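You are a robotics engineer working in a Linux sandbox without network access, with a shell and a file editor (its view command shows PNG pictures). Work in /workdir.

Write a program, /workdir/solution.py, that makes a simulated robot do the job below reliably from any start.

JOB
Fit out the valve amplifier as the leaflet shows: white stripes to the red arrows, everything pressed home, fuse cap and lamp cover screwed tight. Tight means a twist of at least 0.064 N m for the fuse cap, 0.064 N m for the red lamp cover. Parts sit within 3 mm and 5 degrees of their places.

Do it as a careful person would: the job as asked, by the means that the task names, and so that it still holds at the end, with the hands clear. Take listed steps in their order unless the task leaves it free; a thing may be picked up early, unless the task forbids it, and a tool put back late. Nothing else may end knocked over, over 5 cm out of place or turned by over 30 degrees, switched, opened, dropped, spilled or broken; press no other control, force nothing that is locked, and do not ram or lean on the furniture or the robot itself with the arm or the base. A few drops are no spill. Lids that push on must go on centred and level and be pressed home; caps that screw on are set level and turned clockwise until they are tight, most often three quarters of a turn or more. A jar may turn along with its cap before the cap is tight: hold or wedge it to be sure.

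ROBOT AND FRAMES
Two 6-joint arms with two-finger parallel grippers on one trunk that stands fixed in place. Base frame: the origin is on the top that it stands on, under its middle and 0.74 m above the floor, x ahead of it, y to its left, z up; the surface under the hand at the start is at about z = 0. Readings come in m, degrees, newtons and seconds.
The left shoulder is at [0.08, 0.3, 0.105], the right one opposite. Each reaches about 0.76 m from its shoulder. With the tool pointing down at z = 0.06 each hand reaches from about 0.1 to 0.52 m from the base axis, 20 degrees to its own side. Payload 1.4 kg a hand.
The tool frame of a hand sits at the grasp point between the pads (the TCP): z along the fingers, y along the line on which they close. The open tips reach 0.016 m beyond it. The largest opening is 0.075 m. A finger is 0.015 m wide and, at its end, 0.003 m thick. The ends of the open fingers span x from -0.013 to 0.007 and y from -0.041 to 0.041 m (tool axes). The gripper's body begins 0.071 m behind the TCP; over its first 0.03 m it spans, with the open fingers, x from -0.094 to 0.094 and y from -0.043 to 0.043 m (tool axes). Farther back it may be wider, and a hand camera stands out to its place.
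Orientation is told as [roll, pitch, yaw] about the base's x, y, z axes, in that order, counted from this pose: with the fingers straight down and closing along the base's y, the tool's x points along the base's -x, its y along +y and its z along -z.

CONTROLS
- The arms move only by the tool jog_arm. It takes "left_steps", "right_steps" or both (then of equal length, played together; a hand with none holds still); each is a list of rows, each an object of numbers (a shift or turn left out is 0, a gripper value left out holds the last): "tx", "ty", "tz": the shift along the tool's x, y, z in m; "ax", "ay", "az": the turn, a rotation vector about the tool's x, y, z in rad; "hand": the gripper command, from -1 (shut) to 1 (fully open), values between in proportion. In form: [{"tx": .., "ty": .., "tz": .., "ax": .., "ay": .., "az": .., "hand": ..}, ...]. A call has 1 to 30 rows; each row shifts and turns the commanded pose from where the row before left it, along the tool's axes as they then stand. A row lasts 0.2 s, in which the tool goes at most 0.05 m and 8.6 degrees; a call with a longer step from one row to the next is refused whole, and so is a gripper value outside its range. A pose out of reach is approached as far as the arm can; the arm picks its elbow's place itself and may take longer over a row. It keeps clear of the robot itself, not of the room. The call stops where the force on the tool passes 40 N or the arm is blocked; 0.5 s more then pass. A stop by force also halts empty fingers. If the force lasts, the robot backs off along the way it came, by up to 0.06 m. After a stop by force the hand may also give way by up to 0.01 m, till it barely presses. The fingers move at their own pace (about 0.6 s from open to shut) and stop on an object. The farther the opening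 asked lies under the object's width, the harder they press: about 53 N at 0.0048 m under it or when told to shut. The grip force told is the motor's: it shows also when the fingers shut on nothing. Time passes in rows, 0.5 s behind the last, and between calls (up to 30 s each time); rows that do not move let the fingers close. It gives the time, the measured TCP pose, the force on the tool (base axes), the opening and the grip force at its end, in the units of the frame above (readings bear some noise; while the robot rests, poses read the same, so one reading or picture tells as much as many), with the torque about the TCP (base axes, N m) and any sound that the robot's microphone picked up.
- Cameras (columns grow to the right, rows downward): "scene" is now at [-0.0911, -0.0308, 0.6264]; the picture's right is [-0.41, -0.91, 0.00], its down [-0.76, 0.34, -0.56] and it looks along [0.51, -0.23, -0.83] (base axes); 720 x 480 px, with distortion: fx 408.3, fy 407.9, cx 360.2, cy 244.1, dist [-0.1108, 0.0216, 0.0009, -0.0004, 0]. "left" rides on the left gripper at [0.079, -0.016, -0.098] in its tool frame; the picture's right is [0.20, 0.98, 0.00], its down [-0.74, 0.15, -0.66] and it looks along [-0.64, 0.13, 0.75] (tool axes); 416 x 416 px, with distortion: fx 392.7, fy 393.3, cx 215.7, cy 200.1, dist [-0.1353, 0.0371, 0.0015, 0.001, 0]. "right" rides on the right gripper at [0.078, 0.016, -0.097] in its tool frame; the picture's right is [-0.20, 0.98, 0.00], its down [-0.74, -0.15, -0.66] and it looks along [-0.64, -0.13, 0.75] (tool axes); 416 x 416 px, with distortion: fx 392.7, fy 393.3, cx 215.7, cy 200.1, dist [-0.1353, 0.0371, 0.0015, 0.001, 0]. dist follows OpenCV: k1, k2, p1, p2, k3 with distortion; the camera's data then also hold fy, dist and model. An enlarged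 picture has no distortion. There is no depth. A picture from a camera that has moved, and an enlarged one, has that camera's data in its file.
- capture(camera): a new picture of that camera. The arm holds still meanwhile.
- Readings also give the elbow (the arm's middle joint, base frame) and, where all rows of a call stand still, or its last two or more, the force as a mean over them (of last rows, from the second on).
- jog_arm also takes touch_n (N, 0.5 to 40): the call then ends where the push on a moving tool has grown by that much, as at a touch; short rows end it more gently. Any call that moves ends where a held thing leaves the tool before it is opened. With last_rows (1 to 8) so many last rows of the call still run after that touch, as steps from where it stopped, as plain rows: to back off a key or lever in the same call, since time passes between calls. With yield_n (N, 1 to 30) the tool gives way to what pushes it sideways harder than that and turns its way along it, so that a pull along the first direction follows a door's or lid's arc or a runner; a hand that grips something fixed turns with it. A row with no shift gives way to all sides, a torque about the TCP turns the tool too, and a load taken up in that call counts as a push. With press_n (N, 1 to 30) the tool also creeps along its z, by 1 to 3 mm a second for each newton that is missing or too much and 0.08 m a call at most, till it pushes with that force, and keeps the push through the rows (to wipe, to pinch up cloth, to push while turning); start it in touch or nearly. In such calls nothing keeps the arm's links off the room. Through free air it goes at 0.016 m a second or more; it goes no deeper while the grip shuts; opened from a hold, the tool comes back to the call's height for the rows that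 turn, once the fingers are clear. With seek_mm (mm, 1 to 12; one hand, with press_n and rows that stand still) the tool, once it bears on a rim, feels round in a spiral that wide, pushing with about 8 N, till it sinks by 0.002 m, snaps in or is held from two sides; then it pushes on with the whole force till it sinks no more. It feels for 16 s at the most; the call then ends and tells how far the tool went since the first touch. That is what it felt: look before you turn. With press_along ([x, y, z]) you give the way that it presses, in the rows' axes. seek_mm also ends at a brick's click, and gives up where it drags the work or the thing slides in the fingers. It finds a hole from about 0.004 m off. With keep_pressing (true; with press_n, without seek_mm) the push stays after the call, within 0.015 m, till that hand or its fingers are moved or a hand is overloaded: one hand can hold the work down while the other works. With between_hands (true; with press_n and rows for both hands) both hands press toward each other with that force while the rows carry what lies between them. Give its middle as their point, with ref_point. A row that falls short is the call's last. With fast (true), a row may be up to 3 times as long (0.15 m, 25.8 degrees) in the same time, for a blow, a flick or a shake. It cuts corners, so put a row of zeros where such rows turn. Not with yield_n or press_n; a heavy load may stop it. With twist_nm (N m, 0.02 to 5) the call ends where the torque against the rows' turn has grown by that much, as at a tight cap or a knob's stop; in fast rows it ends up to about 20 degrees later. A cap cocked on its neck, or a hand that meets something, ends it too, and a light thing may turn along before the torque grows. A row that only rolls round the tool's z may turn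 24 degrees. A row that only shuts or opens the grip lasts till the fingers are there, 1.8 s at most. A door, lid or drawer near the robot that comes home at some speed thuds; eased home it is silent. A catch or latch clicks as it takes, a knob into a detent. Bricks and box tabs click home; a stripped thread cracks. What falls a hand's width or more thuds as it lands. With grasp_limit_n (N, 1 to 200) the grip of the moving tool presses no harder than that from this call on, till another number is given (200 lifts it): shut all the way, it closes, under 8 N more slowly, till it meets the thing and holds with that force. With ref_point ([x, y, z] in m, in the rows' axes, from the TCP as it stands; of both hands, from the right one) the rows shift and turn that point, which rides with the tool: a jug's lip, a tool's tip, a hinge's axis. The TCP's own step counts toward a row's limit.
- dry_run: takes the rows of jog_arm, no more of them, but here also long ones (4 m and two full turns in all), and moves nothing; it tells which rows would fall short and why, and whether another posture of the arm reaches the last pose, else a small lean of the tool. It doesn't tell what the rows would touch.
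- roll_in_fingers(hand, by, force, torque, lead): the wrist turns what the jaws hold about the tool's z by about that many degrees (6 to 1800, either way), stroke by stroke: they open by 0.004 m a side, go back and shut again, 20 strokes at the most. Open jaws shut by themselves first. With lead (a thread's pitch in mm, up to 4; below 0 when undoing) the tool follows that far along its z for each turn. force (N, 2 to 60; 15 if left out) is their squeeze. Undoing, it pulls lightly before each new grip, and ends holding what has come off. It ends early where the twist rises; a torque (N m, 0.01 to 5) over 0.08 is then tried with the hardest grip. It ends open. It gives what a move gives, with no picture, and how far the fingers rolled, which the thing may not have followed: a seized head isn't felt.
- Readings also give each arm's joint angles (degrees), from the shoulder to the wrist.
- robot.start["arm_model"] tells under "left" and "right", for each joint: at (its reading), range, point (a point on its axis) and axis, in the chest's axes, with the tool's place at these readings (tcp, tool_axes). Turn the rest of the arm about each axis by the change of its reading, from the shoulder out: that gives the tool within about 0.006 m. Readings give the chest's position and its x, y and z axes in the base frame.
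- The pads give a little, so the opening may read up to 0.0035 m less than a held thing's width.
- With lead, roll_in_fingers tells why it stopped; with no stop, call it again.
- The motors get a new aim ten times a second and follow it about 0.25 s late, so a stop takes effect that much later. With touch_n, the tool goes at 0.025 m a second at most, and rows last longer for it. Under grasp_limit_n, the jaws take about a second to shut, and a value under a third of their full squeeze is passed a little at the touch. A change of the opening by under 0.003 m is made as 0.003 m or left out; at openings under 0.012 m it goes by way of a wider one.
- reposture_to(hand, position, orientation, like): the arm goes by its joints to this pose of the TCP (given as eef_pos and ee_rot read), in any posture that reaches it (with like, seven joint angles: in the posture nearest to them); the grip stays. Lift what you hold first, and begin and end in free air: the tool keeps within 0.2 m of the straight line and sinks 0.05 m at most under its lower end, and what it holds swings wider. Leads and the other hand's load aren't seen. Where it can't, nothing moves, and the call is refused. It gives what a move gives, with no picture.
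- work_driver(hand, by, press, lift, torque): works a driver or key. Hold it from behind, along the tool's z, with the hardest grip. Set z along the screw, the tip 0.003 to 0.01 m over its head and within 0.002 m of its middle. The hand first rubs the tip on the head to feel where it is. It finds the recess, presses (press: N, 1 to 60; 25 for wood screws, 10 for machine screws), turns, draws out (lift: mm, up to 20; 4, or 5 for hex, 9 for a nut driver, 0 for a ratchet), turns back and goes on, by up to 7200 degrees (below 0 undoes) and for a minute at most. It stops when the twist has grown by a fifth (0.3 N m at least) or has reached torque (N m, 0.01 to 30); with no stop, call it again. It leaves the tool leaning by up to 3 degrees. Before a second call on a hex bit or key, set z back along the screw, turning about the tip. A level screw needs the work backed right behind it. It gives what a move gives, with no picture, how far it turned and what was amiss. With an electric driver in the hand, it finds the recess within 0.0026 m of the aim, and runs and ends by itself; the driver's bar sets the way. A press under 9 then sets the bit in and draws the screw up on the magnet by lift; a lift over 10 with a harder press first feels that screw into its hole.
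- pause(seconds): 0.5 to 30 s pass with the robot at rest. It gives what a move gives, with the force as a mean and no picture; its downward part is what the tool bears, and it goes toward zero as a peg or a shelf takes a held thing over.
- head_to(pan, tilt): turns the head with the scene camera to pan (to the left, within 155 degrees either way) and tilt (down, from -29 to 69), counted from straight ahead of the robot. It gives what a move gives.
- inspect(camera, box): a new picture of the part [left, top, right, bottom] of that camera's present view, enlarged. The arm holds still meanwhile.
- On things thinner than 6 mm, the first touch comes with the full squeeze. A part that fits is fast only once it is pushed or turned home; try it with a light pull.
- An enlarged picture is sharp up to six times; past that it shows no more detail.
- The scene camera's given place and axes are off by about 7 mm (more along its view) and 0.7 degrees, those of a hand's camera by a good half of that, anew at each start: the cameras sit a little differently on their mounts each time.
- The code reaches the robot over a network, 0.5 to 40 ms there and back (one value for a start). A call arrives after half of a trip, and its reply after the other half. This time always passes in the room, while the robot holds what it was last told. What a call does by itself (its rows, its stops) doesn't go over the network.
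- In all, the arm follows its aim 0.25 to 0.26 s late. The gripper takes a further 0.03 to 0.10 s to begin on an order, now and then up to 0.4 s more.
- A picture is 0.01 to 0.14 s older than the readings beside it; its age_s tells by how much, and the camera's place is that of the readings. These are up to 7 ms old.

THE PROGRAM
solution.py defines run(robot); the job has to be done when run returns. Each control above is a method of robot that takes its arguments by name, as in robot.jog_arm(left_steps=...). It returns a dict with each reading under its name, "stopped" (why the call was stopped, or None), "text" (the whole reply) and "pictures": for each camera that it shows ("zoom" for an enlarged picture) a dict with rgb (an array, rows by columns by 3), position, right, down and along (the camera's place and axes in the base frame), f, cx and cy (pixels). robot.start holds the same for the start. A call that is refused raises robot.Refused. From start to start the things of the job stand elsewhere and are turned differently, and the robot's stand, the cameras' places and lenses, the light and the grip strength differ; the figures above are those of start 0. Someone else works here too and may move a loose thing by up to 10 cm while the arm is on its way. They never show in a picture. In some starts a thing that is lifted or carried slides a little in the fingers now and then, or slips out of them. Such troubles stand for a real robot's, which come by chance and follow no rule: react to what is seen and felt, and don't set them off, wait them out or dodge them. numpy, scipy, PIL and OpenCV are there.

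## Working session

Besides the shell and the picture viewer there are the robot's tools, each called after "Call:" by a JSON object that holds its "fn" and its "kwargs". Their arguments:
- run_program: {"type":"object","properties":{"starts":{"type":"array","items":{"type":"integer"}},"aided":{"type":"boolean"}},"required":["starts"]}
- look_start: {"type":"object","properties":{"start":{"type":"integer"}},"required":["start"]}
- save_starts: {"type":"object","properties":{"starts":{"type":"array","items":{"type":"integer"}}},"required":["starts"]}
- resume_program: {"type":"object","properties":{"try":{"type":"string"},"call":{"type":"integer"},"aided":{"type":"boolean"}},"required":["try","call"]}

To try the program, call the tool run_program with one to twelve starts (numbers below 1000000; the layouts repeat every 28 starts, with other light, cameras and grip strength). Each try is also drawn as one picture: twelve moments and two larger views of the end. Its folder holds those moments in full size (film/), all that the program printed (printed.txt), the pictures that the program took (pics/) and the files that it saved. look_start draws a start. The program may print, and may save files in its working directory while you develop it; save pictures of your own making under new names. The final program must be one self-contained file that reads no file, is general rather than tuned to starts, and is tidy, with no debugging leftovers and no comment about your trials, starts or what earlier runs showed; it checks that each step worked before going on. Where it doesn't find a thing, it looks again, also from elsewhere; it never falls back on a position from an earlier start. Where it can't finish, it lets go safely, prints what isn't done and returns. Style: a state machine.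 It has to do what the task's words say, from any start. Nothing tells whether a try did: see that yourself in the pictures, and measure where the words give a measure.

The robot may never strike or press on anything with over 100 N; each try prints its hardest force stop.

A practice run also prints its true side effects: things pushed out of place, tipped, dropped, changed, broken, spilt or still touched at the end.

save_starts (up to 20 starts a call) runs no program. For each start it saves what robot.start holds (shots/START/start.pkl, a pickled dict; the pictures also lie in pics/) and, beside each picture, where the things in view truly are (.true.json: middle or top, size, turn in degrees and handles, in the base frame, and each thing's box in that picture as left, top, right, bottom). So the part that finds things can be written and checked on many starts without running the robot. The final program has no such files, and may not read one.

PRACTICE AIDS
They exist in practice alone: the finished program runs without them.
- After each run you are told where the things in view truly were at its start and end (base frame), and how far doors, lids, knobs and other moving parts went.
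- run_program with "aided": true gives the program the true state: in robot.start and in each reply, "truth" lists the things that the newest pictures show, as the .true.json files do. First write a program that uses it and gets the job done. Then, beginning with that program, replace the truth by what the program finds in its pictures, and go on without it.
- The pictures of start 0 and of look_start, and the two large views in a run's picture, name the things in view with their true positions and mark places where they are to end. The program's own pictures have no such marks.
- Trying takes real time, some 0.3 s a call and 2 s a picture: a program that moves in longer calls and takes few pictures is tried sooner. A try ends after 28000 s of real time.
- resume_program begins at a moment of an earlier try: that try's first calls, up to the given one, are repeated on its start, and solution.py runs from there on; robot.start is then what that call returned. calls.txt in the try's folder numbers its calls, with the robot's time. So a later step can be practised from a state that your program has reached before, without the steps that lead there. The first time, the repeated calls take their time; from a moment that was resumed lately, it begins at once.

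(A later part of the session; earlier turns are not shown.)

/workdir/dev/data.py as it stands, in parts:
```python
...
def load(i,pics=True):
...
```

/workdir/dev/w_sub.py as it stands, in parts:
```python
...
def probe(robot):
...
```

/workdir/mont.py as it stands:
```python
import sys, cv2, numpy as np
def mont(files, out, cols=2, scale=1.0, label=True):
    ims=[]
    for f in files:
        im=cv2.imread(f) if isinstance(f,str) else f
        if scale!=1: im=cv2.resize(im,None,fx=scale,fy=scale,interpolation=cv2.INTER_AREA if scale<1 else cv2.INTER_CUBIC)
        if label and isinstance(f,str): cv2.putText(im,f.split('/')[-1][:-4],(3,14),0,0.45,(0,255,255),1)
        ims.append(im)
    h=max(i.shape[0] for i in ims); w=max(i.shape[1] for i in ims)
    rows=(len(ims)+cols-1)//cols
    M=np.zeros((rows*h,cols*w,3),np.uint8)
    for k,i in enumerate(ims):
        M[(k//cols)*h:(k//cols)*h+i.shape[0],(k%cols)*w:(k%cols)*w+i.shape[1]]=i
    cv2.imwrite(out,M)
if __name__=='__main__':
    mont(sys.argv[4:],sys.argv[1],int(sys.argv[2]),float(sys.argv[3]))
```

```bash
cd /workdir; cut -c1-230 runs/020_start0/log.txt | head -140
```

```text
  39 prepare cpu 1.8 
  46 survey cpu 16.1 [('blue capacitor', 1), ('short valve', 2), ('red lamp cover', 1), ('valve shield', 2)] unseen 1030
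  46 search cpu 0.0 [('blue capacitor', 1), ('short valve', 2), ('red lamp cover', 1), ('valve shield', 2)] unseen 1030
  46 choose cpu 1.1 === tall valve at [-192.3  326.    14.7] stands 0 may_seat 1 cost 2.7 right
  66    check #1 q 0.57 moved [-2.7 -0.7  1.6] stripe 0 or 1 err [-4.3  3.1  0.9] tyaw -47/-137 ttilt 90
  69    check #2 q 0.50 moved [-0.9 -0.1  3.1] stripe 0 or 1 err [-5.   2.7  2.8] tyaw -47/-136 ttilt 90
  69    level 1.8 -> [-0.2 -0.3 -0.5]
  69 approach cpu 0.7 
  73    take w 29.8 miss [ 0.2 -1.   1.2] F [-1.1  0.7 -0.2] g 52.7
  74    inhand #3 q 0.52 reg 0 stripe 0 d [0.1 0.5 0.2] [-0.4  0.1 -0. ] foot [-175.4  339.6   40.8] err [-5.5  1.6  3.1] tyaw -42/-136 ttilt 89
  74 grasp cpu 0.2 
  80 carry cpu 0.8 -> hole [-76.3 322.8   8. ] toolz [-57.1  56.9 -59.1]
  80    inhand #4 q 0.49 reg 0 stripe 0 d [-0.1  3.6 -0.7] [1.7 0.4 0. ] foot [-76.7 319.5  38. ] err [-1.2 -0.3  1.9] tyaw -61/-135 ttilt 1
  80    rack n 0 d [0. 0.] -0.0
  86    sink 8.0 from [-0.8 -0.9 -1.5] miss [ 0.1 -0.2  4.5] at [-76.2 322.6  20.5] F [-0.8 -0.2  0.5]
  86    inhand #5 q 0.55 reg 0 stripe 0 d [-0.9 -0.1 -0.5] [0.3 0.4 0. ] foot [-75.6 323.3  20. ] err [-1.4  0.2  1. ] tyaw -61/-135 ttilt 2
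  86    rack n 0 d [0. 0.] -0.0
  90    sink 7.0 from [ 0.2 -0.1 -0.8] miss [-0.7  1.4  4. ] at [-77.  324.2  20. ] F [0.3 1.2 1.5]
  90    inhand #6 q 0.54 reg 0 stripe 0 d [ 0.4  0.5 -0. ] [ 0.3 -0.1 -0. ] foot [-76.9 323.6  20. ] err [-1.3 -0.7  1. ] tyaw -61/-135 ttilt 3
  90    rack n 0 d [0. 0.] -0.0
  96    sink 7.0 from [-0.5  0.2  1.3] miss [0.1 0.7 3.9] at [-76.2 323.5  19.9] F [-0.4  0.6  2.2]
 103    sink 7.0 from [-0.7 -0.3  0.6] miss [-0.4  1.   3.4] at [-75.5 323.8  19.4] F [2. 0. 1.]
 106    sink 7.0 from [0.2 0.1 0.9] miss [0.4 0.1 4.1] at [-75.3 323.9  20.1] F [ 0.9 -0.5  1.9]
 112    sink 7.0 from [-1.4 -0.3  0.8] miss [0.9 0.5 3.8] at [-76.  324.3  19.8] F [ 1.5 -0.3  3.5]
 119    sink 7.0 from [1.  0.4 1.6] miss [-0.1  1.2  3.9] at [-77.6 324.   19.9] F [8.6 2.  2.8]
 122    sink 7.0 from [ 0.1 -0.3 -2.3] miss [-0.1  0.4  4. ] at [-77.  322.2  20. ] F [0.6 0.1 1.3]
 129    sink 7.0 from [-0.4  0.6  1. ] miss [-0.9  1.8  4. ] at [-76.6 323.6  20. ] F [4.7 1.5 0.4]
 134    sink 7.0 from [-0.3 -0.  -0. ] miss [0.5 0.4 3.5] at [-73.4 323.2  19.5] F [0.  0.1 2.8]
 140    sink 7.0 from [-0.9  0.9  0.3] miss [-1.3  2.8  7.2] at [-75.5 326.8  23.2] F [3.  0.7 2.4]
 146    sink 7.0 from [-0.8 -0.7 -0. ] miss [ 0.2 -0.7  3.8] at [-74.9 324.3  19.8] F [5.6 2.1 2.6]
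 152    sink 7.0 from [ 0.5 -1.2 -0.9] miss [-0.4 -0.6  3.7] at [-76.7 324.6  19.7] F [ 1.9 -0.4  2.8]
 159    sink 7.0 from [0.2 1.1 0.5] miss [0.  1.6 6.9] at [-77.5 326.5  22.9] F [-5.4 -0.5  3. ]
 161    sink 7.0 from [ 0.  -0.2 -0.6] miss [-0.3  0.3  4.1] at [-78.7 324.3  20.1] F [2.6 1.  2.8]
 168    sink 7.0 from [-0.5 -0.  -0.6] miss [0.2 0.2 3.9] at [-78.5 323.   19.9] F [-1.3  0.2  0.9]
 174    sink 7.0 from [-0.6  0.   1.1] miss [-0.1  0.5  3.8] at [-78.4 322.1  19.8] F [0.4 1.2 1.3]
 180    sink 7.0 from [-1.  -0.3 -0.1] miss [-0.5  0.   3.4] at [-78.  320.7  19.4] F [-0.4  0.2  1.9]
 186    sink 7.0 from [-0.1  0.   1.2] miss [-0.1  0.3  3.6] at [-76.4 320.7  19.6] F [-0.8  0.4  1.9]
 191    sink 7.0 from [-0.1 -0.1 -1.1] miss [0.9 1.2 3.8] at [-74.2 321.9  19.8] F [7.3 3.1 1.1]
 194    sink 7.0 from [-0.2 -0.3  1.4] miss [2.1 1.1 3.8] at [-72.1 322.8  19.8] F [1.8 1.5 0.2]
 194 TROUBLE in set_down : the tall valve does not go in
 194    inhand #7 q 0.50 reg 0 stripe 0 d [-0.8 -0.1 -0. ] [-0.1  0.3 -0. ] foot [-75.2 321.   31.1] err [-2.  -0.2  1. ] tyaw -61/-135 ttilt 2
 194 recover cpu 0.2 
 196 carry cpu 0.0 -> hole [-76.3 322.8   8. ] toolz [-59.6  58.3 -55.2]
 196    inhand #8 q 0.49 reg 0 stripe 0 d [ 0.2 -0.3  0. ] [-0.2  0.2 -0. ] foot [-76.5 320.8  33. ] err [-2.3 -0.4  1. ] tyaw -62/-135 ttilt 2
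 196    rack n 0 d [0. 0.] -0.0
 196    inhand #9 q 0.52 reg 0 stripe 0 d [ 0.  -0.1 -0.1] [-0.1 -0.2  0. ] foot [-77.6 320.1  32.7] err [-2.9  0.2  0.7] tyaw -62/-135 ttilt 2
 196    rack n 0 d [0. 0.] -0.0
 197    inhand #10 q 0.52 reg 0 stripe 0 d [-0.1  0.   0.1] [0.  0.1 0. ] foot [-77.5 320.2  33. ] err [-2.9  0.3  1. ] tyaw -62/-135 ttilt 2
 197    rack n 0 d [0. 0.] -0.0
 202    sink 8.0 from [ 0.2  0.2 -1.5] miss [0.8 0.7 3.5] at [-75.5 323.5  19.5] F [-1.8 -0.1  2.4]
 202    inhand #11 q 0.56 reg 0 stripe 0 d [-0.1  0.3  0.5] [0.3 0.2 0. ] foot [-75.2 323.3  20. ] err [-1.1 -0.8  1. ] tyaw -61/-135 ttilt 2
 202    rack n 0 d [0. 0.] -0.0
 209    sink 7.0 from [-0.6 -0.1 -0.5] miss [-1.4  1.5  4.1] at [-77.7 324.3  20.1] F [0.2 0.3 4.2]
 209    inhand #12 q 0.56 reg 0 stripe 0 d [-0.3  0.6 -0.1] [0.  0.1 0. ] foot [-77. 324.  20.] err [-2.1  0.7  1. ] tyaw -62/-135 ttilt 3
 209    rack n 0 d [0. 0.] -0.0
 215    sink 7.0 from [ 0.1 -0.6 -1.4] miss [-0.3  1.7  4.4] at [-76.6 324.5  20.4] F [ 1.6 -0.3  1.9]
 222    sink 7.0 from [0.6 0.  0.1] miss [-0.1  1.3  4.2] at [-75.2 324.1  20.2] F [-2.6 -1.4  1.7]
 225    sink 7.0 from [-0.2 -0.2 -0.1] miss [-0.5  0.8  4.3] at [-76.2 324.7  20.3] F [-0.2 -0.8  2.5]
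 231    sink 7.0 from [ 0.4 -0.2 -0.2] miss [1.5 0.4 4.3] at [-75.3 324.3  20.3] F [-0.1  0.5  2.5]
 238    sink 7.0 from [0.4 0.7 0. ] miss [0.2 1.2 4.4] at [-77.3 324.   20.4] F [3.3 2.2 1.9]
 241    sink 7.0 from [-0.1  0.3  0.9] miss [0.9 0.2 4.2] at [-75.9 322.   20.2] F [0.5 0.8 1.6]
 248    sink 7.0 from [-0.7 -0.3  0. ] miss [-0.5  0.3  4.5] at [-76.2 322.1  20.5] F [0.6 0.4 1.6]
 254    sink 7.0 from [-0.4 -0.7  0.8] miss [-0.7  2.   4.2] at [-74.6 324.8  20.2] F [-5.4 -3.8  0.8]
 259    sink 7.0 from [-0.2  0.1  0.4] miss [-0.   0.3  4.3] at [-74.2 324.4  20.3] F [1.2 0.2 1.7]
 265    sink 7.0 from [-0.2 -0.1  0. ] miss [-0.6 -0.1  4.3] at [-75.7 324.8  20.3] F [-0.2 -0.6  2.4]
 269    sink 7.0 from [-0.1 -0.3  0.2] miss [-1.2 -0.   5.8] at [-77.5 325.2  21.8] F [1.6 0.4 1.6]
 275    sink 7.0 from [0.9 1.  1.1] miss [-0.8  2.7  7.2] at [-78.3 327.5  23.2] F [-4.1 -0.3  1.9]
 277    sink 7.0 from [-0.1 -0.1 -0.6] miss [-0.5  0.7  4.2] at [-78.9 324.7  20.2] F [-0.7  0.1  1.9]
 282    sink 7.0 from [-0.1 -0.2 -0.6] miss [-0.1  1.   6.1] at [-78.8 323.8  22.1] F [-0.8  0.3  2.4]
 289    sink 7.0 from [1.2 0.6 0.4] miss [0.5 0.9 4.3] at [-77.8 322.5  20.3] F [0.4 0.2 1.8]
 295    sink 7.0 from [ 0.6 -0.3 -1.1] miss [ 0.4 -0.2  4. ] at [-77.1 320.6  20. ] F [-3.  -0.7  1.2]
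 301    sink 7.0 from [-0.8 -1.  -0.4] miss [0.2 0.7 3.8] at [-76.1 321.2  19.8] F [ 0.1 -0.7  1.6]
 307    sink 7.0 from [ 0.2  0.2 -0.3] miss [-1.4  0.3  3.9] at [-76.5 321.   19.9] F [-0.8  0.7  1.8]
 311    sink 7.0 from [-0.  -0.1 -0.5] miss [0.6 0.6 4.2] at [-73.6 322.3  20.2] F [-0.2  0.4  1.7]
 311 TROUBLE in set_down : the tall valve does not go in
 312    inhand #13 q 0.53 reg 0 stripe 0 d [-0.5 -0.7 -0.2] [-0.1  0.3 -0. ] foot [-77.2 319.4  31.2] err [-1.6  0.4  2.2] tyaw -62/-135 ttilt 2
 312 recover cpu 0.2 
 313 carry cpu 0.0 -> hole [-76.3 322.8   8. ] toolz [-59.8  58.1 -55.2]
 313    inhand #14 q 0.56 reg 0 stripe 0 d [-0.4 -0.4 -0. ] [-0.2  0.4 -0. ] foot [-77.2 320.2  34.8] err [-2.   0.9  1.8] tyaw -62/-135 ttilt 2
 313    rack n 0 d [0. 0.] -0.0
 314    inhand #15 q 0.54 reg 0 stripe 0 d [-0.3 -0.   0.1] [0.  0.2 0. ] foot [-77.6 319.6  35.9] err [-2.6  0.4  0.9] tyaw -62/-135 ttilt 2
 314    rack n 0 d [0. 0.] -0.0
 315    inhand #16 q 0.55 reg 0 stripe 0 d [-0.1 -0.2  0.1] [-0.1  0.1 -0. ] foot [-77.6 319.8  36.1] err [-2.6  0.6  1.1] tyaw -62/-135 ttilt 2
 315    rack n 0 d [0. 0.] -0.0
 322    sink 8.0 from [-1.   0.5 -1.5] miss [-1.9 -0.2  4.1] at [-78.2 322.6  20.1] F [ 0.5 -0.3  2.2]
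 322    inhand #17 q 0.56 reg 0 stripe 0 d [ 0.3  0.6 -0.1] [ 0.2 -0.3 -0. ] foot [-78.  321.9  20. ] err [-1.1  0.3  1. ] tyaw -62/-135 ttilt 3
 322    rack n 0 d [0. 0.] -0.0
 329    sink 7.0 from [-0.6 -0.4  0.4] miss [-0.5  0.2  3.7] at [-76.8 323.   19.7] F [3.1 0.  3.5]
 329    inhand #18 q 0.51 reg 0 stripe 0 d [-0.   0.3  0.3] [-0.2  0.2 -0. ] foot [-76.5 322.8  20. ] err [-1.9  0.4  1. ] tyaw -62/-135 ttilt 3
 329    rack n 0 d [0. 0.] -0.0
 335    sink 7.0 from [ 0.8 -0.4 -0.2] miss [1.  1.7 4.2] at [-75.3 324.5  20.2] F [ 0.4 -0.1  2. ]
 339    sink 7.0 from [-0.3  0.2 -0. ] miss [-0.1  1.9  4.6] at [-75.2 324.8  20.6] F [5.5 2.  1.8]
 345    sink 7.0 from [-1.3 -0.7 -0.2] miss [-1.2  0.2  4.7] at [-76.9 324.   20.7] F [-0.1 -1.7  0.9]
 352    sink 7.0 from [-0.2  0.5  0.2] miss [0.5 0.1 4.6] at [-76.4 323.9  20.6] F [-2.8  0.2  1.6]
 358    sink 7.0 from [-1.2 -1.2  0.2] miss [-2.9  3.2  5.8] at [-80.4 326.   21.8] F [-8.7 -3.2  2.5]
 361    sink 7.0 from [-0.2 -0.1  0.5] miss [ 0.7 -0.2  4.5] at [-76.2 321.6  20.5] F [-1.6 -0.8  2.4]
 368    sink 7.0 from [ 0.2 -0.1 -0.8] miss [1.1 2.5 4.5] at [-74.6 324.3  20.5] F [8.9 2.  1.8]
 374    sink 7.0 from [ 1.   1.5 -0.2] miss [0.7 1.  4.8] at [-73.2 323.9  20.8] F [-2.5 -0.4  0.5]
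 380    sink 7.0 from [ 0.1 -0.   0.7] miss [-0.1  0.8  4.8] at [-74.3 324.9  20.8] F [-0.8  0.1  1.3]
 382    sink 7.0 from [ 0.2  0.  -1.1] miss [0.6 0.4 4.6] at [-74.5 325.3  20.6] F [-0.6 -0.3  1.8]
 389    sink 7.0 from [-0.8  0.3  1.2] miss [0.6 0.8 4.9] at [-75.7 326.   20.9] F [7.5 1.8 2.2]
 395    sink 7.0 from [-0.8 -0.5 -0.3] miss [-0.5  0.9  4.7] at [-77.9 325.8  20.7] F [7.4 3.  2.7]
 402    sink 7.0 from [ 0.1 -0.2  0.9] miss [-0.4  0.7  6.4] at [-78.8 324.7  22.4] F [-0.3  0.2  2.2]
 408    sink 7.0 from [ 0.9 -0.4  1.6] miss [0.7 0.8 4.2] at [-78.  323.6  20.2] F [-6.7 -2.1  0.8]
 414    sink 7.0 from [-0.4  0.2  0.4] miss [1.  0.5 4.3] at [-77.4 322.1  20.3] F [-0.1  0.5  1.5]
 420    sink 7.0 from [-0.6 -0.1 -2.5] miss [-0.8  0.4  4.2] at [-78.3 321.1  20.2] F [-4.6 -2.5 -0.7]
 423    sink 7.0 from [-0.1 -0.3  2.1] miss [-0.4  2.1  4.4] at [-76.7 322.5  20.4] F [0.2 0.5 2.4]
 429    sink 7.0 from [0.1 0.5 1.3] miss [0.  0.6 4.1] at [-75.  321.4  20.1] F [-8.2 -2.6  0.1]
 434    sink 7.0 from [ 0.   0.3 -0.6] miss [0.3 0.5 4.4] at [-73.9 322.2  20.4] F [-0.8 -0.5  1.3]
 434 TROUBLE in set_down : the tall valve does not go in
 435    inhand #19 q 0.50 reg 0 stripe 0 d [ 0.2 -0.5  0.2] [0.2 0.  0. ] foot [-75.5 320.6  29.1] err [-1.9  0.8  2.1] tyaw -62/-135 ttilt 3
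 435 recover cpu 0.2 
 436 carry cpu 0.0 -> hole [-76.3 322.8   8. ] toolz [-60.8  57.1 -55.2]
 436    inhand #20 q 0.51 reg 0 stripe 0 d [-0.1  0.4 -0.3] [-0. -0.  0.] foot [-74.9 320.8  32. ] err [-1.6  0.8  2. ] tyaw -62/-135 ttilt 2
 436    rack n 0 d [0. 0.] -0.0
 437    inhand #21 q 0.52 reg 0 stripe 0 d [ 0.  -0.3 -0. ] [ 0.2 -0.2 -0. ] foot [-75.1 319.8  35.2] err [-2.   0.2  1.1] tyaw -61/-134 ttilt 2
 437    rack n 0 d [0. 0.] -0.0
 438    inhand #22 q 0.51 reg 0 stripe 0 d [-0.1  0.1 -0.2] [-0.1  0.1 -0. ] foot [-75.3 320.2  35.2] err [-2.5  1.1  1.2] tyaw -61/-134 ttilt 2
 438    rack n 0 d [0. 0.] -0.0
 445    sink 8.0 from [-0.3  0.1  0.2] miss [-0.6  1.1  4.4] at [-76.8 323.9  20.4] F [2.1 1.1 1.8]
 445    inhand #23 q 0.57 reg 0 stripe 0 d [ 0.4  0.3 -0.4] [ 0.3 -0.3 -0. ] foot [-76.9 323.4  20. ] err [-1.3 -0.6  1. ] tyaw -61/-134 ttilt 3
 445    rack n 0 d [0. 0.] -0.0
 452    sink 7.0 from [ 1.2 -0.5  1.8] miss [0.7 0.5 3.8] at [-75.5 323.3  19.8] F [ 0.3 -0.5  1.4]
 452    inhand #24 q 0.54 reg 0 stripe 0 d [-0.1 -0.3  0.2] [-0.2  0.2 -0. ] foot [-75.7 323.6  20. ] err [-2.4 -0.   1. ] tyaw -61/-134 ttilt 3
 452    rack n 0 d [0. 0.] -0.0
 458    sink 7.0 from [-0.6 -0.2  0.3] miss [-0.3  0.2  3.8] at [-76.6 323.   19.8] F [1.5 0.2 2.3]
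 462    sink 7.0 from [-0.1 -0.2 -0.6] miss [0.5 0.1 3.8] at [-74.6 322.9  19.8] F [1.6 0.5 0.7]
 468    sink 7.0 from [-0.5  0.4  1.8] miss [0.2 0.8 4.1] at [-75.5 324.7  20.1] F [0.5 0.5 2.1]
 474    sink 7.0 from [0.6 0.4 0.1] miss [1.4 0.  3.9] at [-75.5 323.9  19.9] F [-1.3  0.2  1.4]
 481    sink 7.0 from [-1.1 -0.3 -0.7] miss [1.7 1.1 3.7] at [-75.8 323.9  19.7] F [4.4 2.7 1.1]
 487    sink 7.0 from [-0.5 -0.2 -0.8] miss [0.1 0.5 3.5] at [-76.8 322.2  19.5] F [1.3 0.2 0. ]
 491    sink 7.0 from [-0.1  0.1  0.2] miss [ 0.4 -0.2  3.6] at [-75.3 321.6  19.6] F [-0.5 -0.2  1.2]
 494    sink 7.0 from [ 0.1 -0.1  0.4] miss [-0.3  0.5  4.1] at [-74.1 323.3  20.1] F [0.9 1.  1.9]
 499    sink 7.0 from [ 0.1  0.1 -0.5] miss [0.9 0.9 3.9] at [-73.3 324.9  19.9] F [-0.3  0.3  1.1]
 506    sink 7.0 from [ 0.1 -0.7 -0.8] miss [0.7 0.9 4. ] at [-74.4 325.8  20. ] F [4.8 1.7 0.3]
 512    sink 7.0 from [-0.2  0.7  0.1] miss [0.6 0.5 4.3] at [-75.7 325.7  20.3] F [4.3 2.5 0.5]
 518    sink 7.0 from [-0.  -0.7  0.8] miss [2. 0. 4.] at [-75.5 324.9  20. ] F [4.4 2.1 0.9]
 522    sink 7.0 from [ 0.  -0.3  0.4] miss [0.7 1.4 4. ] at [-77.7 325.4  20. ] F [-2.2 -1.4  2. ]
 528    sink 7.0 from [ 0.5 -0.1  0.5] miss [1.8 1.1 4. ] at [-76.9 323.9  20. ] F [0.2 0.6 1.5]
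 530    sink 7.0 from [-0.   0.3  0.3] miss [1.4 0.1 3.4] at [-77.  321.7  19.4] F [1.2 0.8 1.1]
```

```bash
cd /workdir; cut -c1-230 runs/020_start0/log.txt | tail -n +141 | grep -v "^ 5[0-3]"; rm -f /tmp/a.png; python3 mont.py /tmp/a.png 3 0.6 runs/020_start0/m/00{4,5,7}.jpg runs/020_start0/m/02{6,7,8}.jpg
```

```text
 542    sink 7.0 from [-0.4  0.7 -0.1] miss [-0.8  0.   3.5] at [-77.  320.4  19.5] F [-1.9 -0.3  0.6]
 548    sink 7.0 from [ 0.7 -0.6  1.8] miss [ 0.6 -0.3  1. ] at [-74.4 320.5  17. ] F [ 0.   0.4 -0.1]
 549    sink 5.0 from [ 0.6 -0.3  1. ] miss [ 1.  -0.5 -0.2] at [-74.  320.3  10.8] F [-3.5 -0.7 -0.8]
 550    sink 4.0 from [ 1.  -0.5 -0.2] miss [ 0.2 -0.1  2.2] at [-74.9 320.7   9.2] F [ 0.7 -0.1  1.6]
 553 set_down cpu 1.4 
 553 choose cpu 1.0 === tall valve at [-76.3 322.8  58. ] stands 1 may_seat 1 cost 0.2 right
 559    rack n 3 d [-2.2 -0.6] -0.0
 559    check #25 q 0.51 moved [-2.6 -0.6  1.1] stripe 1 or 1 err [-4.7  1.8  1.1] tyaw -61/-152 ttilt 0
 559    level 1.1 -> [-0.1 -0.1 -0.4]
 559 approach cpu 0.2 
 563    take w 30.8 miss [ 0.9 -1.4  4.7] F [-1.1 -0.4  0.5] g 53.4
 564    inhand #26 q 0.51 reg 0 stripe 1 d [-1.  -1.7  0.9] [-1.1  0.2  1.1] foot [-78.2 322.7  27. ] err [-4.   1.6  2. ] tyaw -60/-150 ttilt 0
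 564 grasp cpu 0.2 
 567 carry cpu 0.2 -> SEAT [62. 34. 45.] toolz [ 27.3  -2.8 -96.2]
 567    inhand #27 q 0.56 reg 0 stripe 1 d [ 0.2 -0.2  0.1] [-0.1  0.1  0.2] foot [61.7 35.1 70.8] err [-0.1  1.4 -1.2] tyaw -90/-180 ttilt 1
 570    sink 8.0 from [-0.1  0.8 -5.1] miss [ 1.6 -0.6  3. ] at [63.6 33.4 58. ] F [2.1 1.6 3. ]
 570    inhand #28 q 0.52 reg 16 stripe 1 d [-0.2  0.1  0.1] [ 0.1  0.3 -0.2] foot [64.  31.6 59. ] err [-1.   0.1 -0. ] tyaw -90/180 ttilt 1
 572    sink 7.0 from [ 0.4 -0.2  0.3] miss [ 0.  -0.3 -0.1] at [62.1 33.7 54.9] F [ 1.6  1.6 -1.1]
 573    sink 5.0 from [ 0.  -0.3 -0.1] miss [ 0.3 -0.1 -1.3] at [62.3 33.9 48.7] F [0.7 2.  0.9]
 574    sink 6.0 from [ 0.3 -0.1 -1.3] miss [ 0.5 -0.2  1.6] at [62.5 33.8 45.6] F [2.4 0.7 3.1]
 575    push 24 foot [59.2 33.6 42. ] F [ 1.   0.4 23.3]
 577    ! jog_arm heard: snap
 577    push 28 foot [57.8 33.6 37.6] F [ 1.6  0.7 30.1]
 577 insert cpu 0.6 
 580    CONFIRM #29 tall valve q 0.52 d [-0.4  0.1 -0.1] tilt 0.1 err [-0.5  0.   0. ] tyaw -91/180 ttilt 0
 580 confirm cpu 0.1 
 580 choose cpu 0.5 === rectifier valve at [ 47.2 322.8  63.5] stands 1 may_seat 1 cost 0.5 right
 583    check #30 q 0.70 moved [-1.3 -1.   1.2] stripe 1 or 1 err [-4.1  1.8  1.7] tyaw -90/178 ttilt 0
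 585    rack n 2 d [1.6 0.3] -0.0
 585    check #31 q 0.71 moved [0.6 1.1 0.5] stripe 1 or 1 err [-3.9  2.9  2.2] tyaw -90/-180 ttilt 0
 585    level 1.2 -> [-0.1 -0.  -0.3]
 585 approach cpu 0.7 
 589    take w 37.4 miss [1.3 0.5 3.8] F [-0.5 -1.5  0.3] g 53.5
 590    inhand #32 q 0.62 reg 0 stripe 1 d [-0.3  0.1  0.5] [0.2 0.4 0.3] foot [ 47.4 324.1  28.6] err [-4.8  2.3  1.6] tyaw -90/-180 ttilt 0
 590 grasp cpu 0.2 
 594 carry cpu 0.3 -> SEAT [ 62. -32.  45.] toolz [ 40.4  -0.1 -91.5]
 594    inhand #33 q 0.66 reg 0 stripe 1 d [0.  0.5 0.6] [ 0.1  0.3 -0.1] foot [ 62.9 -28.1  68.1] err [-1.3  1.2  0.1] tyaw -90/180 ttilt 0
 595    inhand #34 q 0.65 reg 0 stripe 1 d [ 0.2 -0.3  0.3] [ 0.   0.1 -0.1] foot [ 62.3 -28.2  66.3] err [-1.5  0.9  1.3] tyaw -90/180 ttilt 1
 596    inhand #35 q 0.66 reg 0 stripe 1 d [ 0.  -0.1  0.1] [ 0.   0.1 -0. ] foot [ 62.3 -28.2  66.6] err [-1.7  0.8  0.6] tyaw -90/180 ttilt 1
 601    sink 8.0 from [-0.4 -0.2 -1.1] miss [0.1 1.  0.7] at [ 62.1 -31.   55.7] F [-4.4 -0.3 -3.8]
 602    sink 5.0 from [0.1 1.  0.7] miss [0.2 0.7 2. ] at [ 62.2 -31.3  52. ] F [ 0.5 -0.1  0.7]
 603    sink 6.0 from [0.2 0.7 2. ] miss [0.  0.5 2.7] at [ 62.  -31.5  46.7] F [3.1 0.4 1.6]
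 604    ! jog_arm heard: snap
 604    push 24 foot [ 56.1 -31.   38.1] F [-0.2 -0.8 23.3]
 604 insert cpu 0.7 
 607    CONFIRM #36 rectifier valve q 0.63 d [-0.8 -0.5 -0.4] tilt 0.5 err [-0.5  0.   1. ] tyaw -90/180 ttilt 0
 607 confirm cpu 0.1 
 607 choose cpu 0.4 === tall valve at [-130.1  215.1   16.3] stands 0 may_seat 1 cost 3.9 left
 611    check #37 q 0.53 moved [-1.2 -2.4 -1.1] stripe 0 or 1 err [-3.3  1.  -0.3] tyaw 26/-64 ttilt 90
 615    check #38 q 0.51 moved [-0.   0.4  1.9] stripe 0 or 1 err [-3.4  1.3  1.5] tyaw 26/-64 ttilt 90
 615    level 0.5 -> [-0. -0. -0.]
 615 approach cpu 0.7 
 619    take w 30.0 miss [1.1 1.8 3.3] F [0.3 0.5 0.7] g 52.8
 620    inhand #39 q 0.46 reg 0 stripe 0 d [ 0.5  1.3 -0.1] [ 0.4 -0.3 -0. ] foot [-164.5  243.1   39.6] err [-2.6  1.4  1.4] tyaw 28/-64 ttilt 90
 620 grasp cpu 0.2 
 627 carry cpu 0.7 -> lay [-271.1 -365.9   16. ] toolz [ -7.8 -15.3 -98.5]
 627    inhand #40 q 0.47 reg 0 stripe 0 d [-0.1  1.8  2.1] [2.  0.4 0. ] foot [-263.  -365.    33.4] err [ 0.2 -2.9  4.9] tyaw 157/61 ttilt 89
 628    inhand #41 q 0.48 reg 0 stripe 0 d [-0.  -0.4 -0.1] [ 0.1 -0.1 -0. ] foot [-266.2 -365.3   30.4] err [ 0.7 -3.7  4.2] tyaw 162/60 ttilt 87
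 629    inhand #42 q 0.46 reg 0 stripe 0 d [ 0.2  0.1 -0.2] [-0.1  0.  -0. ] foot [-267.2 -365.5   30.3] err [ 0.7 -3.9  4.4] tyaw 162/60 ttilt 87
 635 set_down cpu 0.7 
 635 choose cpu 0.5 === tall valve at [-246.3 -322.5   16. ] stands 0 may_seat 1 cost 2.0 right
 638    check #43 q 0.40 moved [ 2.8 -1.6  3.3] stripe 0 or 1 err [-1.2 -3.9  3.7] tyaw 150/60 ttilt 90
 638 TROUBLE in approach : no tall valve shows where it was expected
 638 recover cpu 0.0 
 641 search cpu 0.8 [('blue capacitor', 1), ('short valve', 2), ('red lamp cover', 1), ('valve shield', 1)] unseen 840
 641 search cpu 0.0 [('blue capacitor', 1), ('short valve', 2), ('red lamp cover', 1), ('valve shield', 1)] unseen 840
 641 choose cpu 0.4 === tall valve at [-242.1 -324.3   18.5] stands 0 may_seat 1 cost 1.9 right
 644    check #44 q 0.45 moved [-1.5  0.1  0.2] stripe 0 or 1 err [-1.1 -4.2  3.6] tyaw 150/60 ttilt 90
 646    check #45 q 0.41 moved [-0.2 -0.9 -1.6] stripe 0 or 1 err [-0.9 -5.3  2.2] tyaw 150/60 ttilt 90
 646 approach cpu 0.6 
 650    take w 29.8 miss [ 3.4 -0.3  2. ] F [0.4 0.6 0.6] g 52.7
 651    inhand #46 q 0.65 reg 0 stripe 0 d [ 0.1 -0.6  5.1] [-1.5 -0.6  0. ] foot [-252.2 -340.5   31.7] err [ 3.3 -0.3  2.4] tyaw 154/60 ttilt 89
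 651 grasp cpu 0.2 
 656 carry cpu 0.7 -> hole [-76.8 322.5   8. ] toolz [-47.3  49.6 -72.8]
 656    inhand #47 q 0.64 reg 0 stripe 0 d [0.3 0.3 0.8] [ 0.1 -0.2 -0. ] foot [-74.7 320.   36.9] err [-3.9  2.3  5.9] tyaw -60/-135 ttilt 4
 656    rack n 0 d [0. 0.] -0.0
 662    sink 8.0 from [ 3.  -0.2  0.8] miss [2.1 1.7 8.5] at [-74.8 324.2  24.5] F [0.1 0.8 3.2]
 662    inhand #48 q 0.75 reg 0 stripe 0 d [-0.5  0.4 -4.5] [0.1 1.  0. ] foot [-74.1 324.4  20. ] err [-3.5  2.2  2. ] tyaw -61/-136 ttilt 3
 662    rack n 0 d [0. 0.] -0.0
 669    sink 7.0 from [ 0.6 -0.6  0.1] miss [1.3 0.6 4.6] at [-75.6 323.1  20.6] F [-1.  -0.9  0.5]
 669    inhand #49 q 0.69 reg 0 stripe 0 d [-0.1 -0.2 -0.6] [-0.3  0.2 -0. ] foot [-75.6 323.3  20. ] err [-4.1  1.7  2. ] tyaw -61/-136 ttilt 2
 669    rack n 0 d [0. 0.] -0.0
 675    sink 7.0 from [ 1.3 -1.   0.3] miss [1.8 0.9 3.9] at [-75.1 323.3  19.9] F [2.4 1.3 2.4]
 682    sink 7.0 from [0.2 0.7 1.3] miss [-2.2  0.1  3.8] at [-77.8 322.6  19.8] F [-2.2 -0.5  1.2]
 688    sink 7.0 from [-1.3  0.7 -0.2] miss [-0.6  0.1  3.6] at [-76.9 323.6  19.6] F [1.1 0.5 1.6]
 694    sink 7.0 from [-0.7  0.6  0.6] miss [-0.9  0.2  2.3] at [-78.3 323.7  18.3] F [-0.6  0.3  0.6]
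 695    sink 5.0 from [-0.9  0.2  2.3] miss [-0.9  0.   1.7] at [-78.3 323.5  12.7] F [-0.2  0.3  0.3]
 696    sink 4.0 from [-0.9  0.   1.7] miss [-0.5  0.4  2.5] at [-78.  323.9   9.5] F [-0.6  1.6  2.6]
 699 set_down cpu 0.6 
 699 choose cpu 0.4 === tall valve at [-76.8 322.5  58. ] stands 1 may_seat 1 cost 0.3 right
 703    rack n 6 d [-0.1 -0.7] -0.2
 703    check #50 q 0.50 moved [ 0.  -0.2  1.1] stripe 1 or 1 err [-2.7  1.9  1.1] tyaw -61/-152 ttilt 0
 703    level 1.1 -> [-0.  -0.1 -0.2]
 703 approach cpu 0.2 
 707    take w 30.8 miss [ 0.3 -0.5  2.6] F [1.4 1.4 0.6] g 52.9
 708    inhand #51 q 0.49 reg 0 stripe 1 d [ 0.2 -2.2  0.3] [-1.2 -0.   1. ] foot [-78.1 322.4  29.7] err [-3.5  2.3  1.7] tyaw -61/-151 ttilt 1
 708 grasp cpu 0.2 
 711 carry cpu 0.1 -> SEAT [62. 96. 45.] toolz [ 28.5  -3.  -95.8]
 711    inhand #52 q 0.52 reg 0 stripe 1 d [0.  0.4 0.6] [ 0.1  0.1 -0. ] foot [62.6 96.6 68.5] err [-0.4  0.9 -1.5] tyaw -90/180 ttilt 1
 715    sink 8.0 from [ 0.9  0.2 -0.8] miss [-0.2 -0.2  3. ] at [61.8 95.8 58. ] F [2.4 1.5 2.2]
 715    inhand #53 q 0.53 reg 0 stripe 1 d [ 0.7 -0.   1. ] [0.  0.2 0. ] foot [61.1 95.8 59. ] err [-1.7  1.8 -0. ] tyaw -91/179 ttilt 1
 718    sink 7.0 from [ 0.4 -0.8  0.2] miss [ 0.  -0.7  3.9] at [62.  95.3 58.9] F [0.7 0.5 3.5]
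 718    inhand #54 q 0.52 reg 0 stripe 1 d [-0.1  0.3  0.1] [ 0.1  0.4 -0.1] foot [62.1 95.  59. ] err [-1.9  1.9 -0. ] tyaw -90/180 ttilt 1
 720    sink 7.0 from [0.5 0.2 1.5] miss [-0.6 -0.6  4.2] at [61.4 95.4 59.2] F [2.3 0.1 2.4]
 723    sink 7.0 from [-0.6 -0.6  0.4] miss [-0.1 -0.5  4.2] at [64.9 95.5 59.2] F [3.2 1.6 5.4]
 729    sink 7.0 from [ 1.  -1.4  0. ] miss [ 0.3 -1.6  4.3] at [63.8 97.  59.3] F [2.4 1.2 2.3]
 736    sink 7.0 from [ 0.6 -0.6  0.5] miss [-0.1 -0.5 -2.2] at [60.4 98.  52.8] F [-3.8 -1.1 -2.5]
 736    sink 5.0 from [-0.1 -0.5 -2.2] miss [ 0.  -0.6 -0.9] at [60.5 97.9 49.1] F [ 1.8  0.7 -0.5]
 737    sink 6.0 from [ 0.  -0.6 -0.9] miss [ 0.8 -0.2  2. ] at [61.3 98.3 46. ] F [2.4 1.4 2.9]
 739    ! jog_arm heard: snap
 739    push 24 foot [59.3 97.5 43.1] F [-0.8 -2.2 22.1]
 739 insert cpu 0.8 
 742    CONFIRM #55 tall valve q 0.50 d [-0.8  1.6 -1.4] tilt 0.7 err [-0.5  0.   0. ] tyaw -91/180 ttilt 0
 742 confirm cpu 0.1 
 742 choose cpu 0.0 
 744 finish cpu 0.0 
 744 END real 1769 cpu 41
```

View /tmp/a.png

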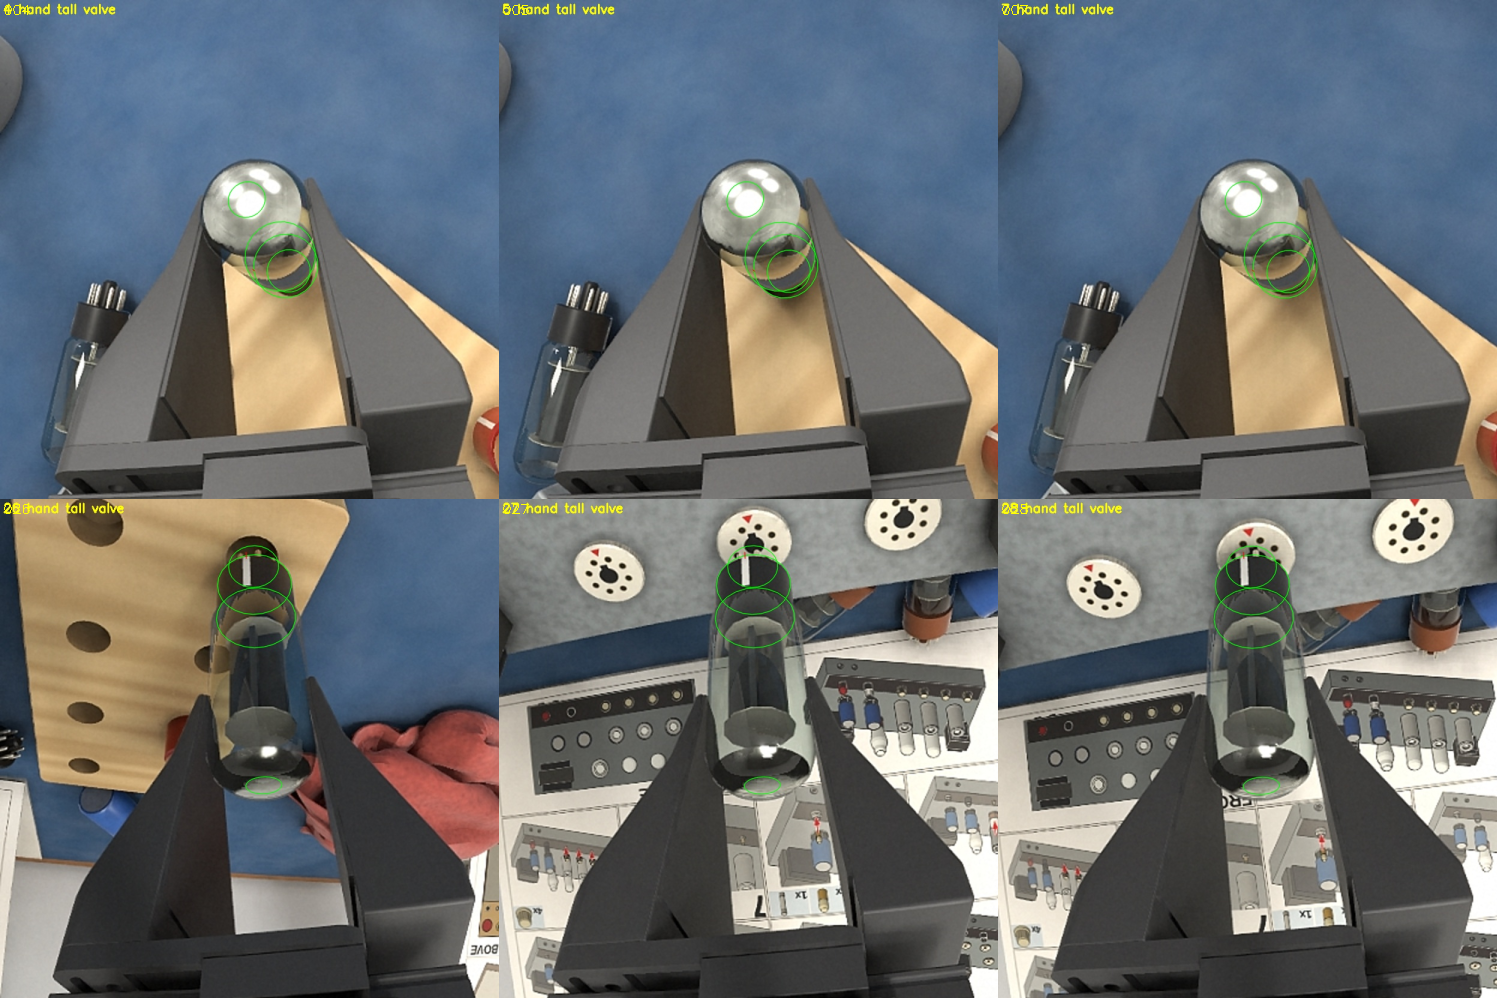

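```bash
cd /workdir; cut -c1-230 runs/020_start8/log.txt | head -30; cut -c1-230 runs/020_start24/log.txt | head -30; python3 - <<'E'
import pickle,collections,re
o=pickle.load(open('/workdir/runs/020_start1/probe.pkl','rb'))
c=collections.Counter(re.sub(r'[-0-9.]+','#',t)[:300] for q,t in o)
for t,n in c.most_common(12): print(n,repr(t))
E
```

```text
  39 prepare cpu 1.8 
  47 survey cpu 19.5 [('tall valve', 1)] unseen 826
  47 search cpu 0.0 [('tall valve', 1)] unseen 826
  47 choose cpu 0.2 === white fuse at [ -73.7 -261.1   23.4] stands 1 may_seat 1 cost 1.4 right
  68    check #1 q 0.62 moved [-1.2  0.2 -0.8] stripe 0 or 1 err [-2.2 -0.9 -1.4] tyaw -90/-0 ttilt 0
  70    check #2 q 0.68 moved [ 0.8 -0.1 -0. ] stripe 0 or 1 err [-1.3 -1.1 -1.4] tyaw -90/-0 ttilt 0
  70    level -1.4 -> [0.2 0.  0.2]
  70 approach cpu 0.7 
  74    take w 5.0 miss [0.1 0.7 0.5] F [ 0.1 -1.1  0.7] g 22.8
  75    inhand #3 q 0.80 reg 0 stripe 0 d [0.7 0.1 0.9] [-0.5  0.  -0. ] foot [ -73.1 -260.2   31.2] err [-0.4 -1.1  0.2] tyaw -90/0 ttilt 0
  75 grasp cpu 0.2 
  75 TROUBLE in carry : there is no place for the white fuse as it is held
  75    inhand #4 q 0.80 reg 0 stripe 0 d [-0. -0.  0.] [-0.1  0.1 -0. ] foot [ -73.1 -260.3   31.2] err [-0.4 -1.1  0.2] tyaw -90/0 ttilt 0
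  75 recover cpu 0.2 
  75 TROUBLE in carry : there is no place for the white fuse as it is held
  75    inhand #5 q 0.79 reg 0 stripe 0 d [ 0. -0. -0.] [-0.1  0.  -0. ] foot [ -73.1 -260.3   31.1] err [-0.4 -1.1  0.1] tyaw -90/0 ttilt 0
  75 recover cpu 0.2 
  75 TROUBLE in carry : there is no place for the white fuse as it is held
  75    inhand #6 q 0.80 reg 0 stripe 0 d [ 0.  0. -0.] [0. 0. 0.] foot [ -73.1 -260.2   31.1] err [-0.4 -1.   0.1] tyaw -90/0 ttilt 0
  75 recover cpu 0.2 
  75 TROUBLE in carry : there is no place for the white fuse as it is held
  75    inhand #7 q 0.80 reg 0 stripe 0 d [ 0.  0. -0.] [-0.  0. -0.] foot [ -73.  -260.2   31.1] err [-0.3 -1.   0.1] tyaw -90/0 ttilt 0
  75 recover cpu 0.2 
  75 TROUBLE in carry : there is no place for the white fuse as it is held
  75    inhand #8 q 0.78 reg 0 stripe 0 d [ 0.1  0.  -0. ] [-0.  0. -0.] foot [ -73.  -260.2   31.1] err [-0.3 -1.   0. ] tyaw -90/0 ttilt 0
  75 recover cpu 0.2 
  75 TROUBLE in carry : there is no place for the white fuse as it is held
  75    inhand #9 q 0.79 reg 0 stripe 0 d [ 0.  0. -0.] [0. 0. 0.] foot [ -73.  -260.2   31. ] err [-0.3 -1.   0. ] tyaw -90/-0 ttilt 0
  75 recover cpu 0.2 
  75 TROUBLE in carry : there is no place for the white fuse as it is held
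  34 prepare cpu 1.6 
  42 survey cpu 19.4 [] unseen 778
  42 search cpu 0.0 [] unseen 778
  42 choose cpu 0.2 === white fuse at [ -93.1 -242.1   23.6] stands 1 may_seat 1 cost 1.2 right
  63    check #1 q 0.73 moved [ 2.2  0.4 -0.5] stripe 0 or 1 err [ 0.7  1.1 -0.9] tyaw -92/0 ttilt 0
  65    check #2 q 0.71 moved [-0.   0.3 -0.1] stripe 0 or 1 err [ 0.6  1.5 -1. ] tyaw -92/0 ttilt 0
  65    level -1.0 -> [-0.  -0.   0.1]
  65 approach cpu 0.8 
  70    take w 4.9 miss [-0.7  0.8  2. ] F [ 1.2 -0.7 -0.2] g 22.3
  71    inhand #3 q 0.73 reg 0 stripe 0 d [1.  0.3 0.3] [-0.2 -0.6  0. ] foot [ -91.5 -241.1   29.8] err [ 1.   2.  -1.2] tyaw -92/-0 ttilt 0
  71 grasp cpu 0.2 
  71 TROUBLE in carry : there is no place for the white fuse as it is held
  71    inhand #4 q 0.76 reg 0 stripe 0 d [0.4 0.1 0.1] [-0.4  0.  -0. ] foot [ -91.1 -240.9   29.9] err [ 0.4  2.3 -1.1] tyaw -92/-0 ttilt 0
  71 recover cpu 0.2 
  71 TROUBLE in carry : there is no place for the white fuse as it is held
  71    inhand #5 q 0.75 reg 0 stripe 0 d [ 0.2  0.1 -0.3] [-0.1  0.1 -0. ] foot [ -90.9 -240.8   29.6] err [ 0.6  2.5 -1.4] tyaw -92/-0 ttilt 0
  71 recover cpu 0.2 
  71 TROUBLE in carry : there is no place for the white fuse as it is held
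  71    inhand #6 q 0.75 reg 0 stripe 0 d [ 0.1  0.1 -0.3] [-0.1  0.1 -0. ] foot [ -90.8 -240.7   29.4] err [ 0.7  2.6 -1.6] tyaw -92/-0 ttilt 0
  71 recover cpu 0.2 
  71 TROUBLE in carry : there is no place for the white fuse as it is held
  71    inhand #7 q 0.76 reg 0 stripe 0 d [ 0.1  0.1 -0.3] [-0.   0.1 -0. ] foot [ -90.7 -240.5   29.1] err [ 0.9  2.8 -1.9] tyaw -92/-0 ttilt 0
  71 recover cpu 0.2 
  71 TROUBLE in carry : there is no place for the white fuse as it is held
  71    inhand #8 q 0.77 reg 0 stripe 0 d [ 0.1  0.1 -0.2] [-0.1  0.1 -0. ] foot [ -90.6 -240.4   28.9] err [ 1.   2.9 -2.1] tyaw -92/-0 ttilt 0
  71 recover cpu 0.2 
  71 TROUBLE in carry : there is no place for the white fuse as it is held
  71    inhand #9 q 0.76 reg 0 stripe 0 d [ 0.1  0.1 -0.2] [-0.2  0.1 -0. ] foot [ -90.5 -240.3   28.7] err [ 1.1  3.1 -2.3] tyaw -92/-0 ttilt 0
  71 recover cpu 0.2 
  71 TROUBLE in carry : there is no place for the white fuse as it is held
783 'every row is in reach'
43 "right hand would fall short: row # (row #: the arm would meet the robot's body; short by # m and # degrees; no clear posture reaches the last pose from here; it does with the tool turned by [#, #, #] degrees about the base axes)"
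22 'right hand would fall short: row # (row #: joint # at its end (# is at the shoulder); short by # m and # degrees; another posture of the arm reaches the last pose)'
11 "right hand would fall short: row #, #, # (row #: the arm would meet the robot's body; short by # m and # degrees; another posture of the arm reaches the last pose)"
9 'right hand would fall short: row #, #, #, #, # (row #: joint # at its end (# is at the shoulder); short by # m and # degrees; another posture of the arm reaches the last pose)'
5 "right hand would fall short: row # (row #: the arm would meet the robot's body; short by # m and # degrees; no clear posture reaches the last pose from here)"
4 'right hand would fall short: row #, # (row #: joint # at its end (# is at the shoulder); short by # m and # degrees; another posture of the arm reaches the last pose)'
4 'right hand would fall short: row #, #, #, # (row #: joint # at its end (# is at the shoulder); short by # m and # degrees; no clear posture reaches the last pose from here; it does with the tool turned by [#, #, #] degrees about the base axes)'
3 'right hand would fall short: row #, #, #, # (row #: joint # at its end (# is at the shoulder); short by # m and # degrees; another posture of the arm reaches the last pose)'
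3 "right hand would fall short: row #, # (row #: the arm would meet the robot's body; short by # m and # degrees; another posture of the arm reaches the last pose)"
2 'right hand would fall short: row #, #, # (row #: joint # at its end (# is at the shoulder); short by # m and # degrees; another posture of the arm reaches the last pose)'
2 "right hand would fall short: row #, # (row #: the arm would meet the robot's body; short by # m and # degrees; no clear posture reaches the last pose from here)"
```

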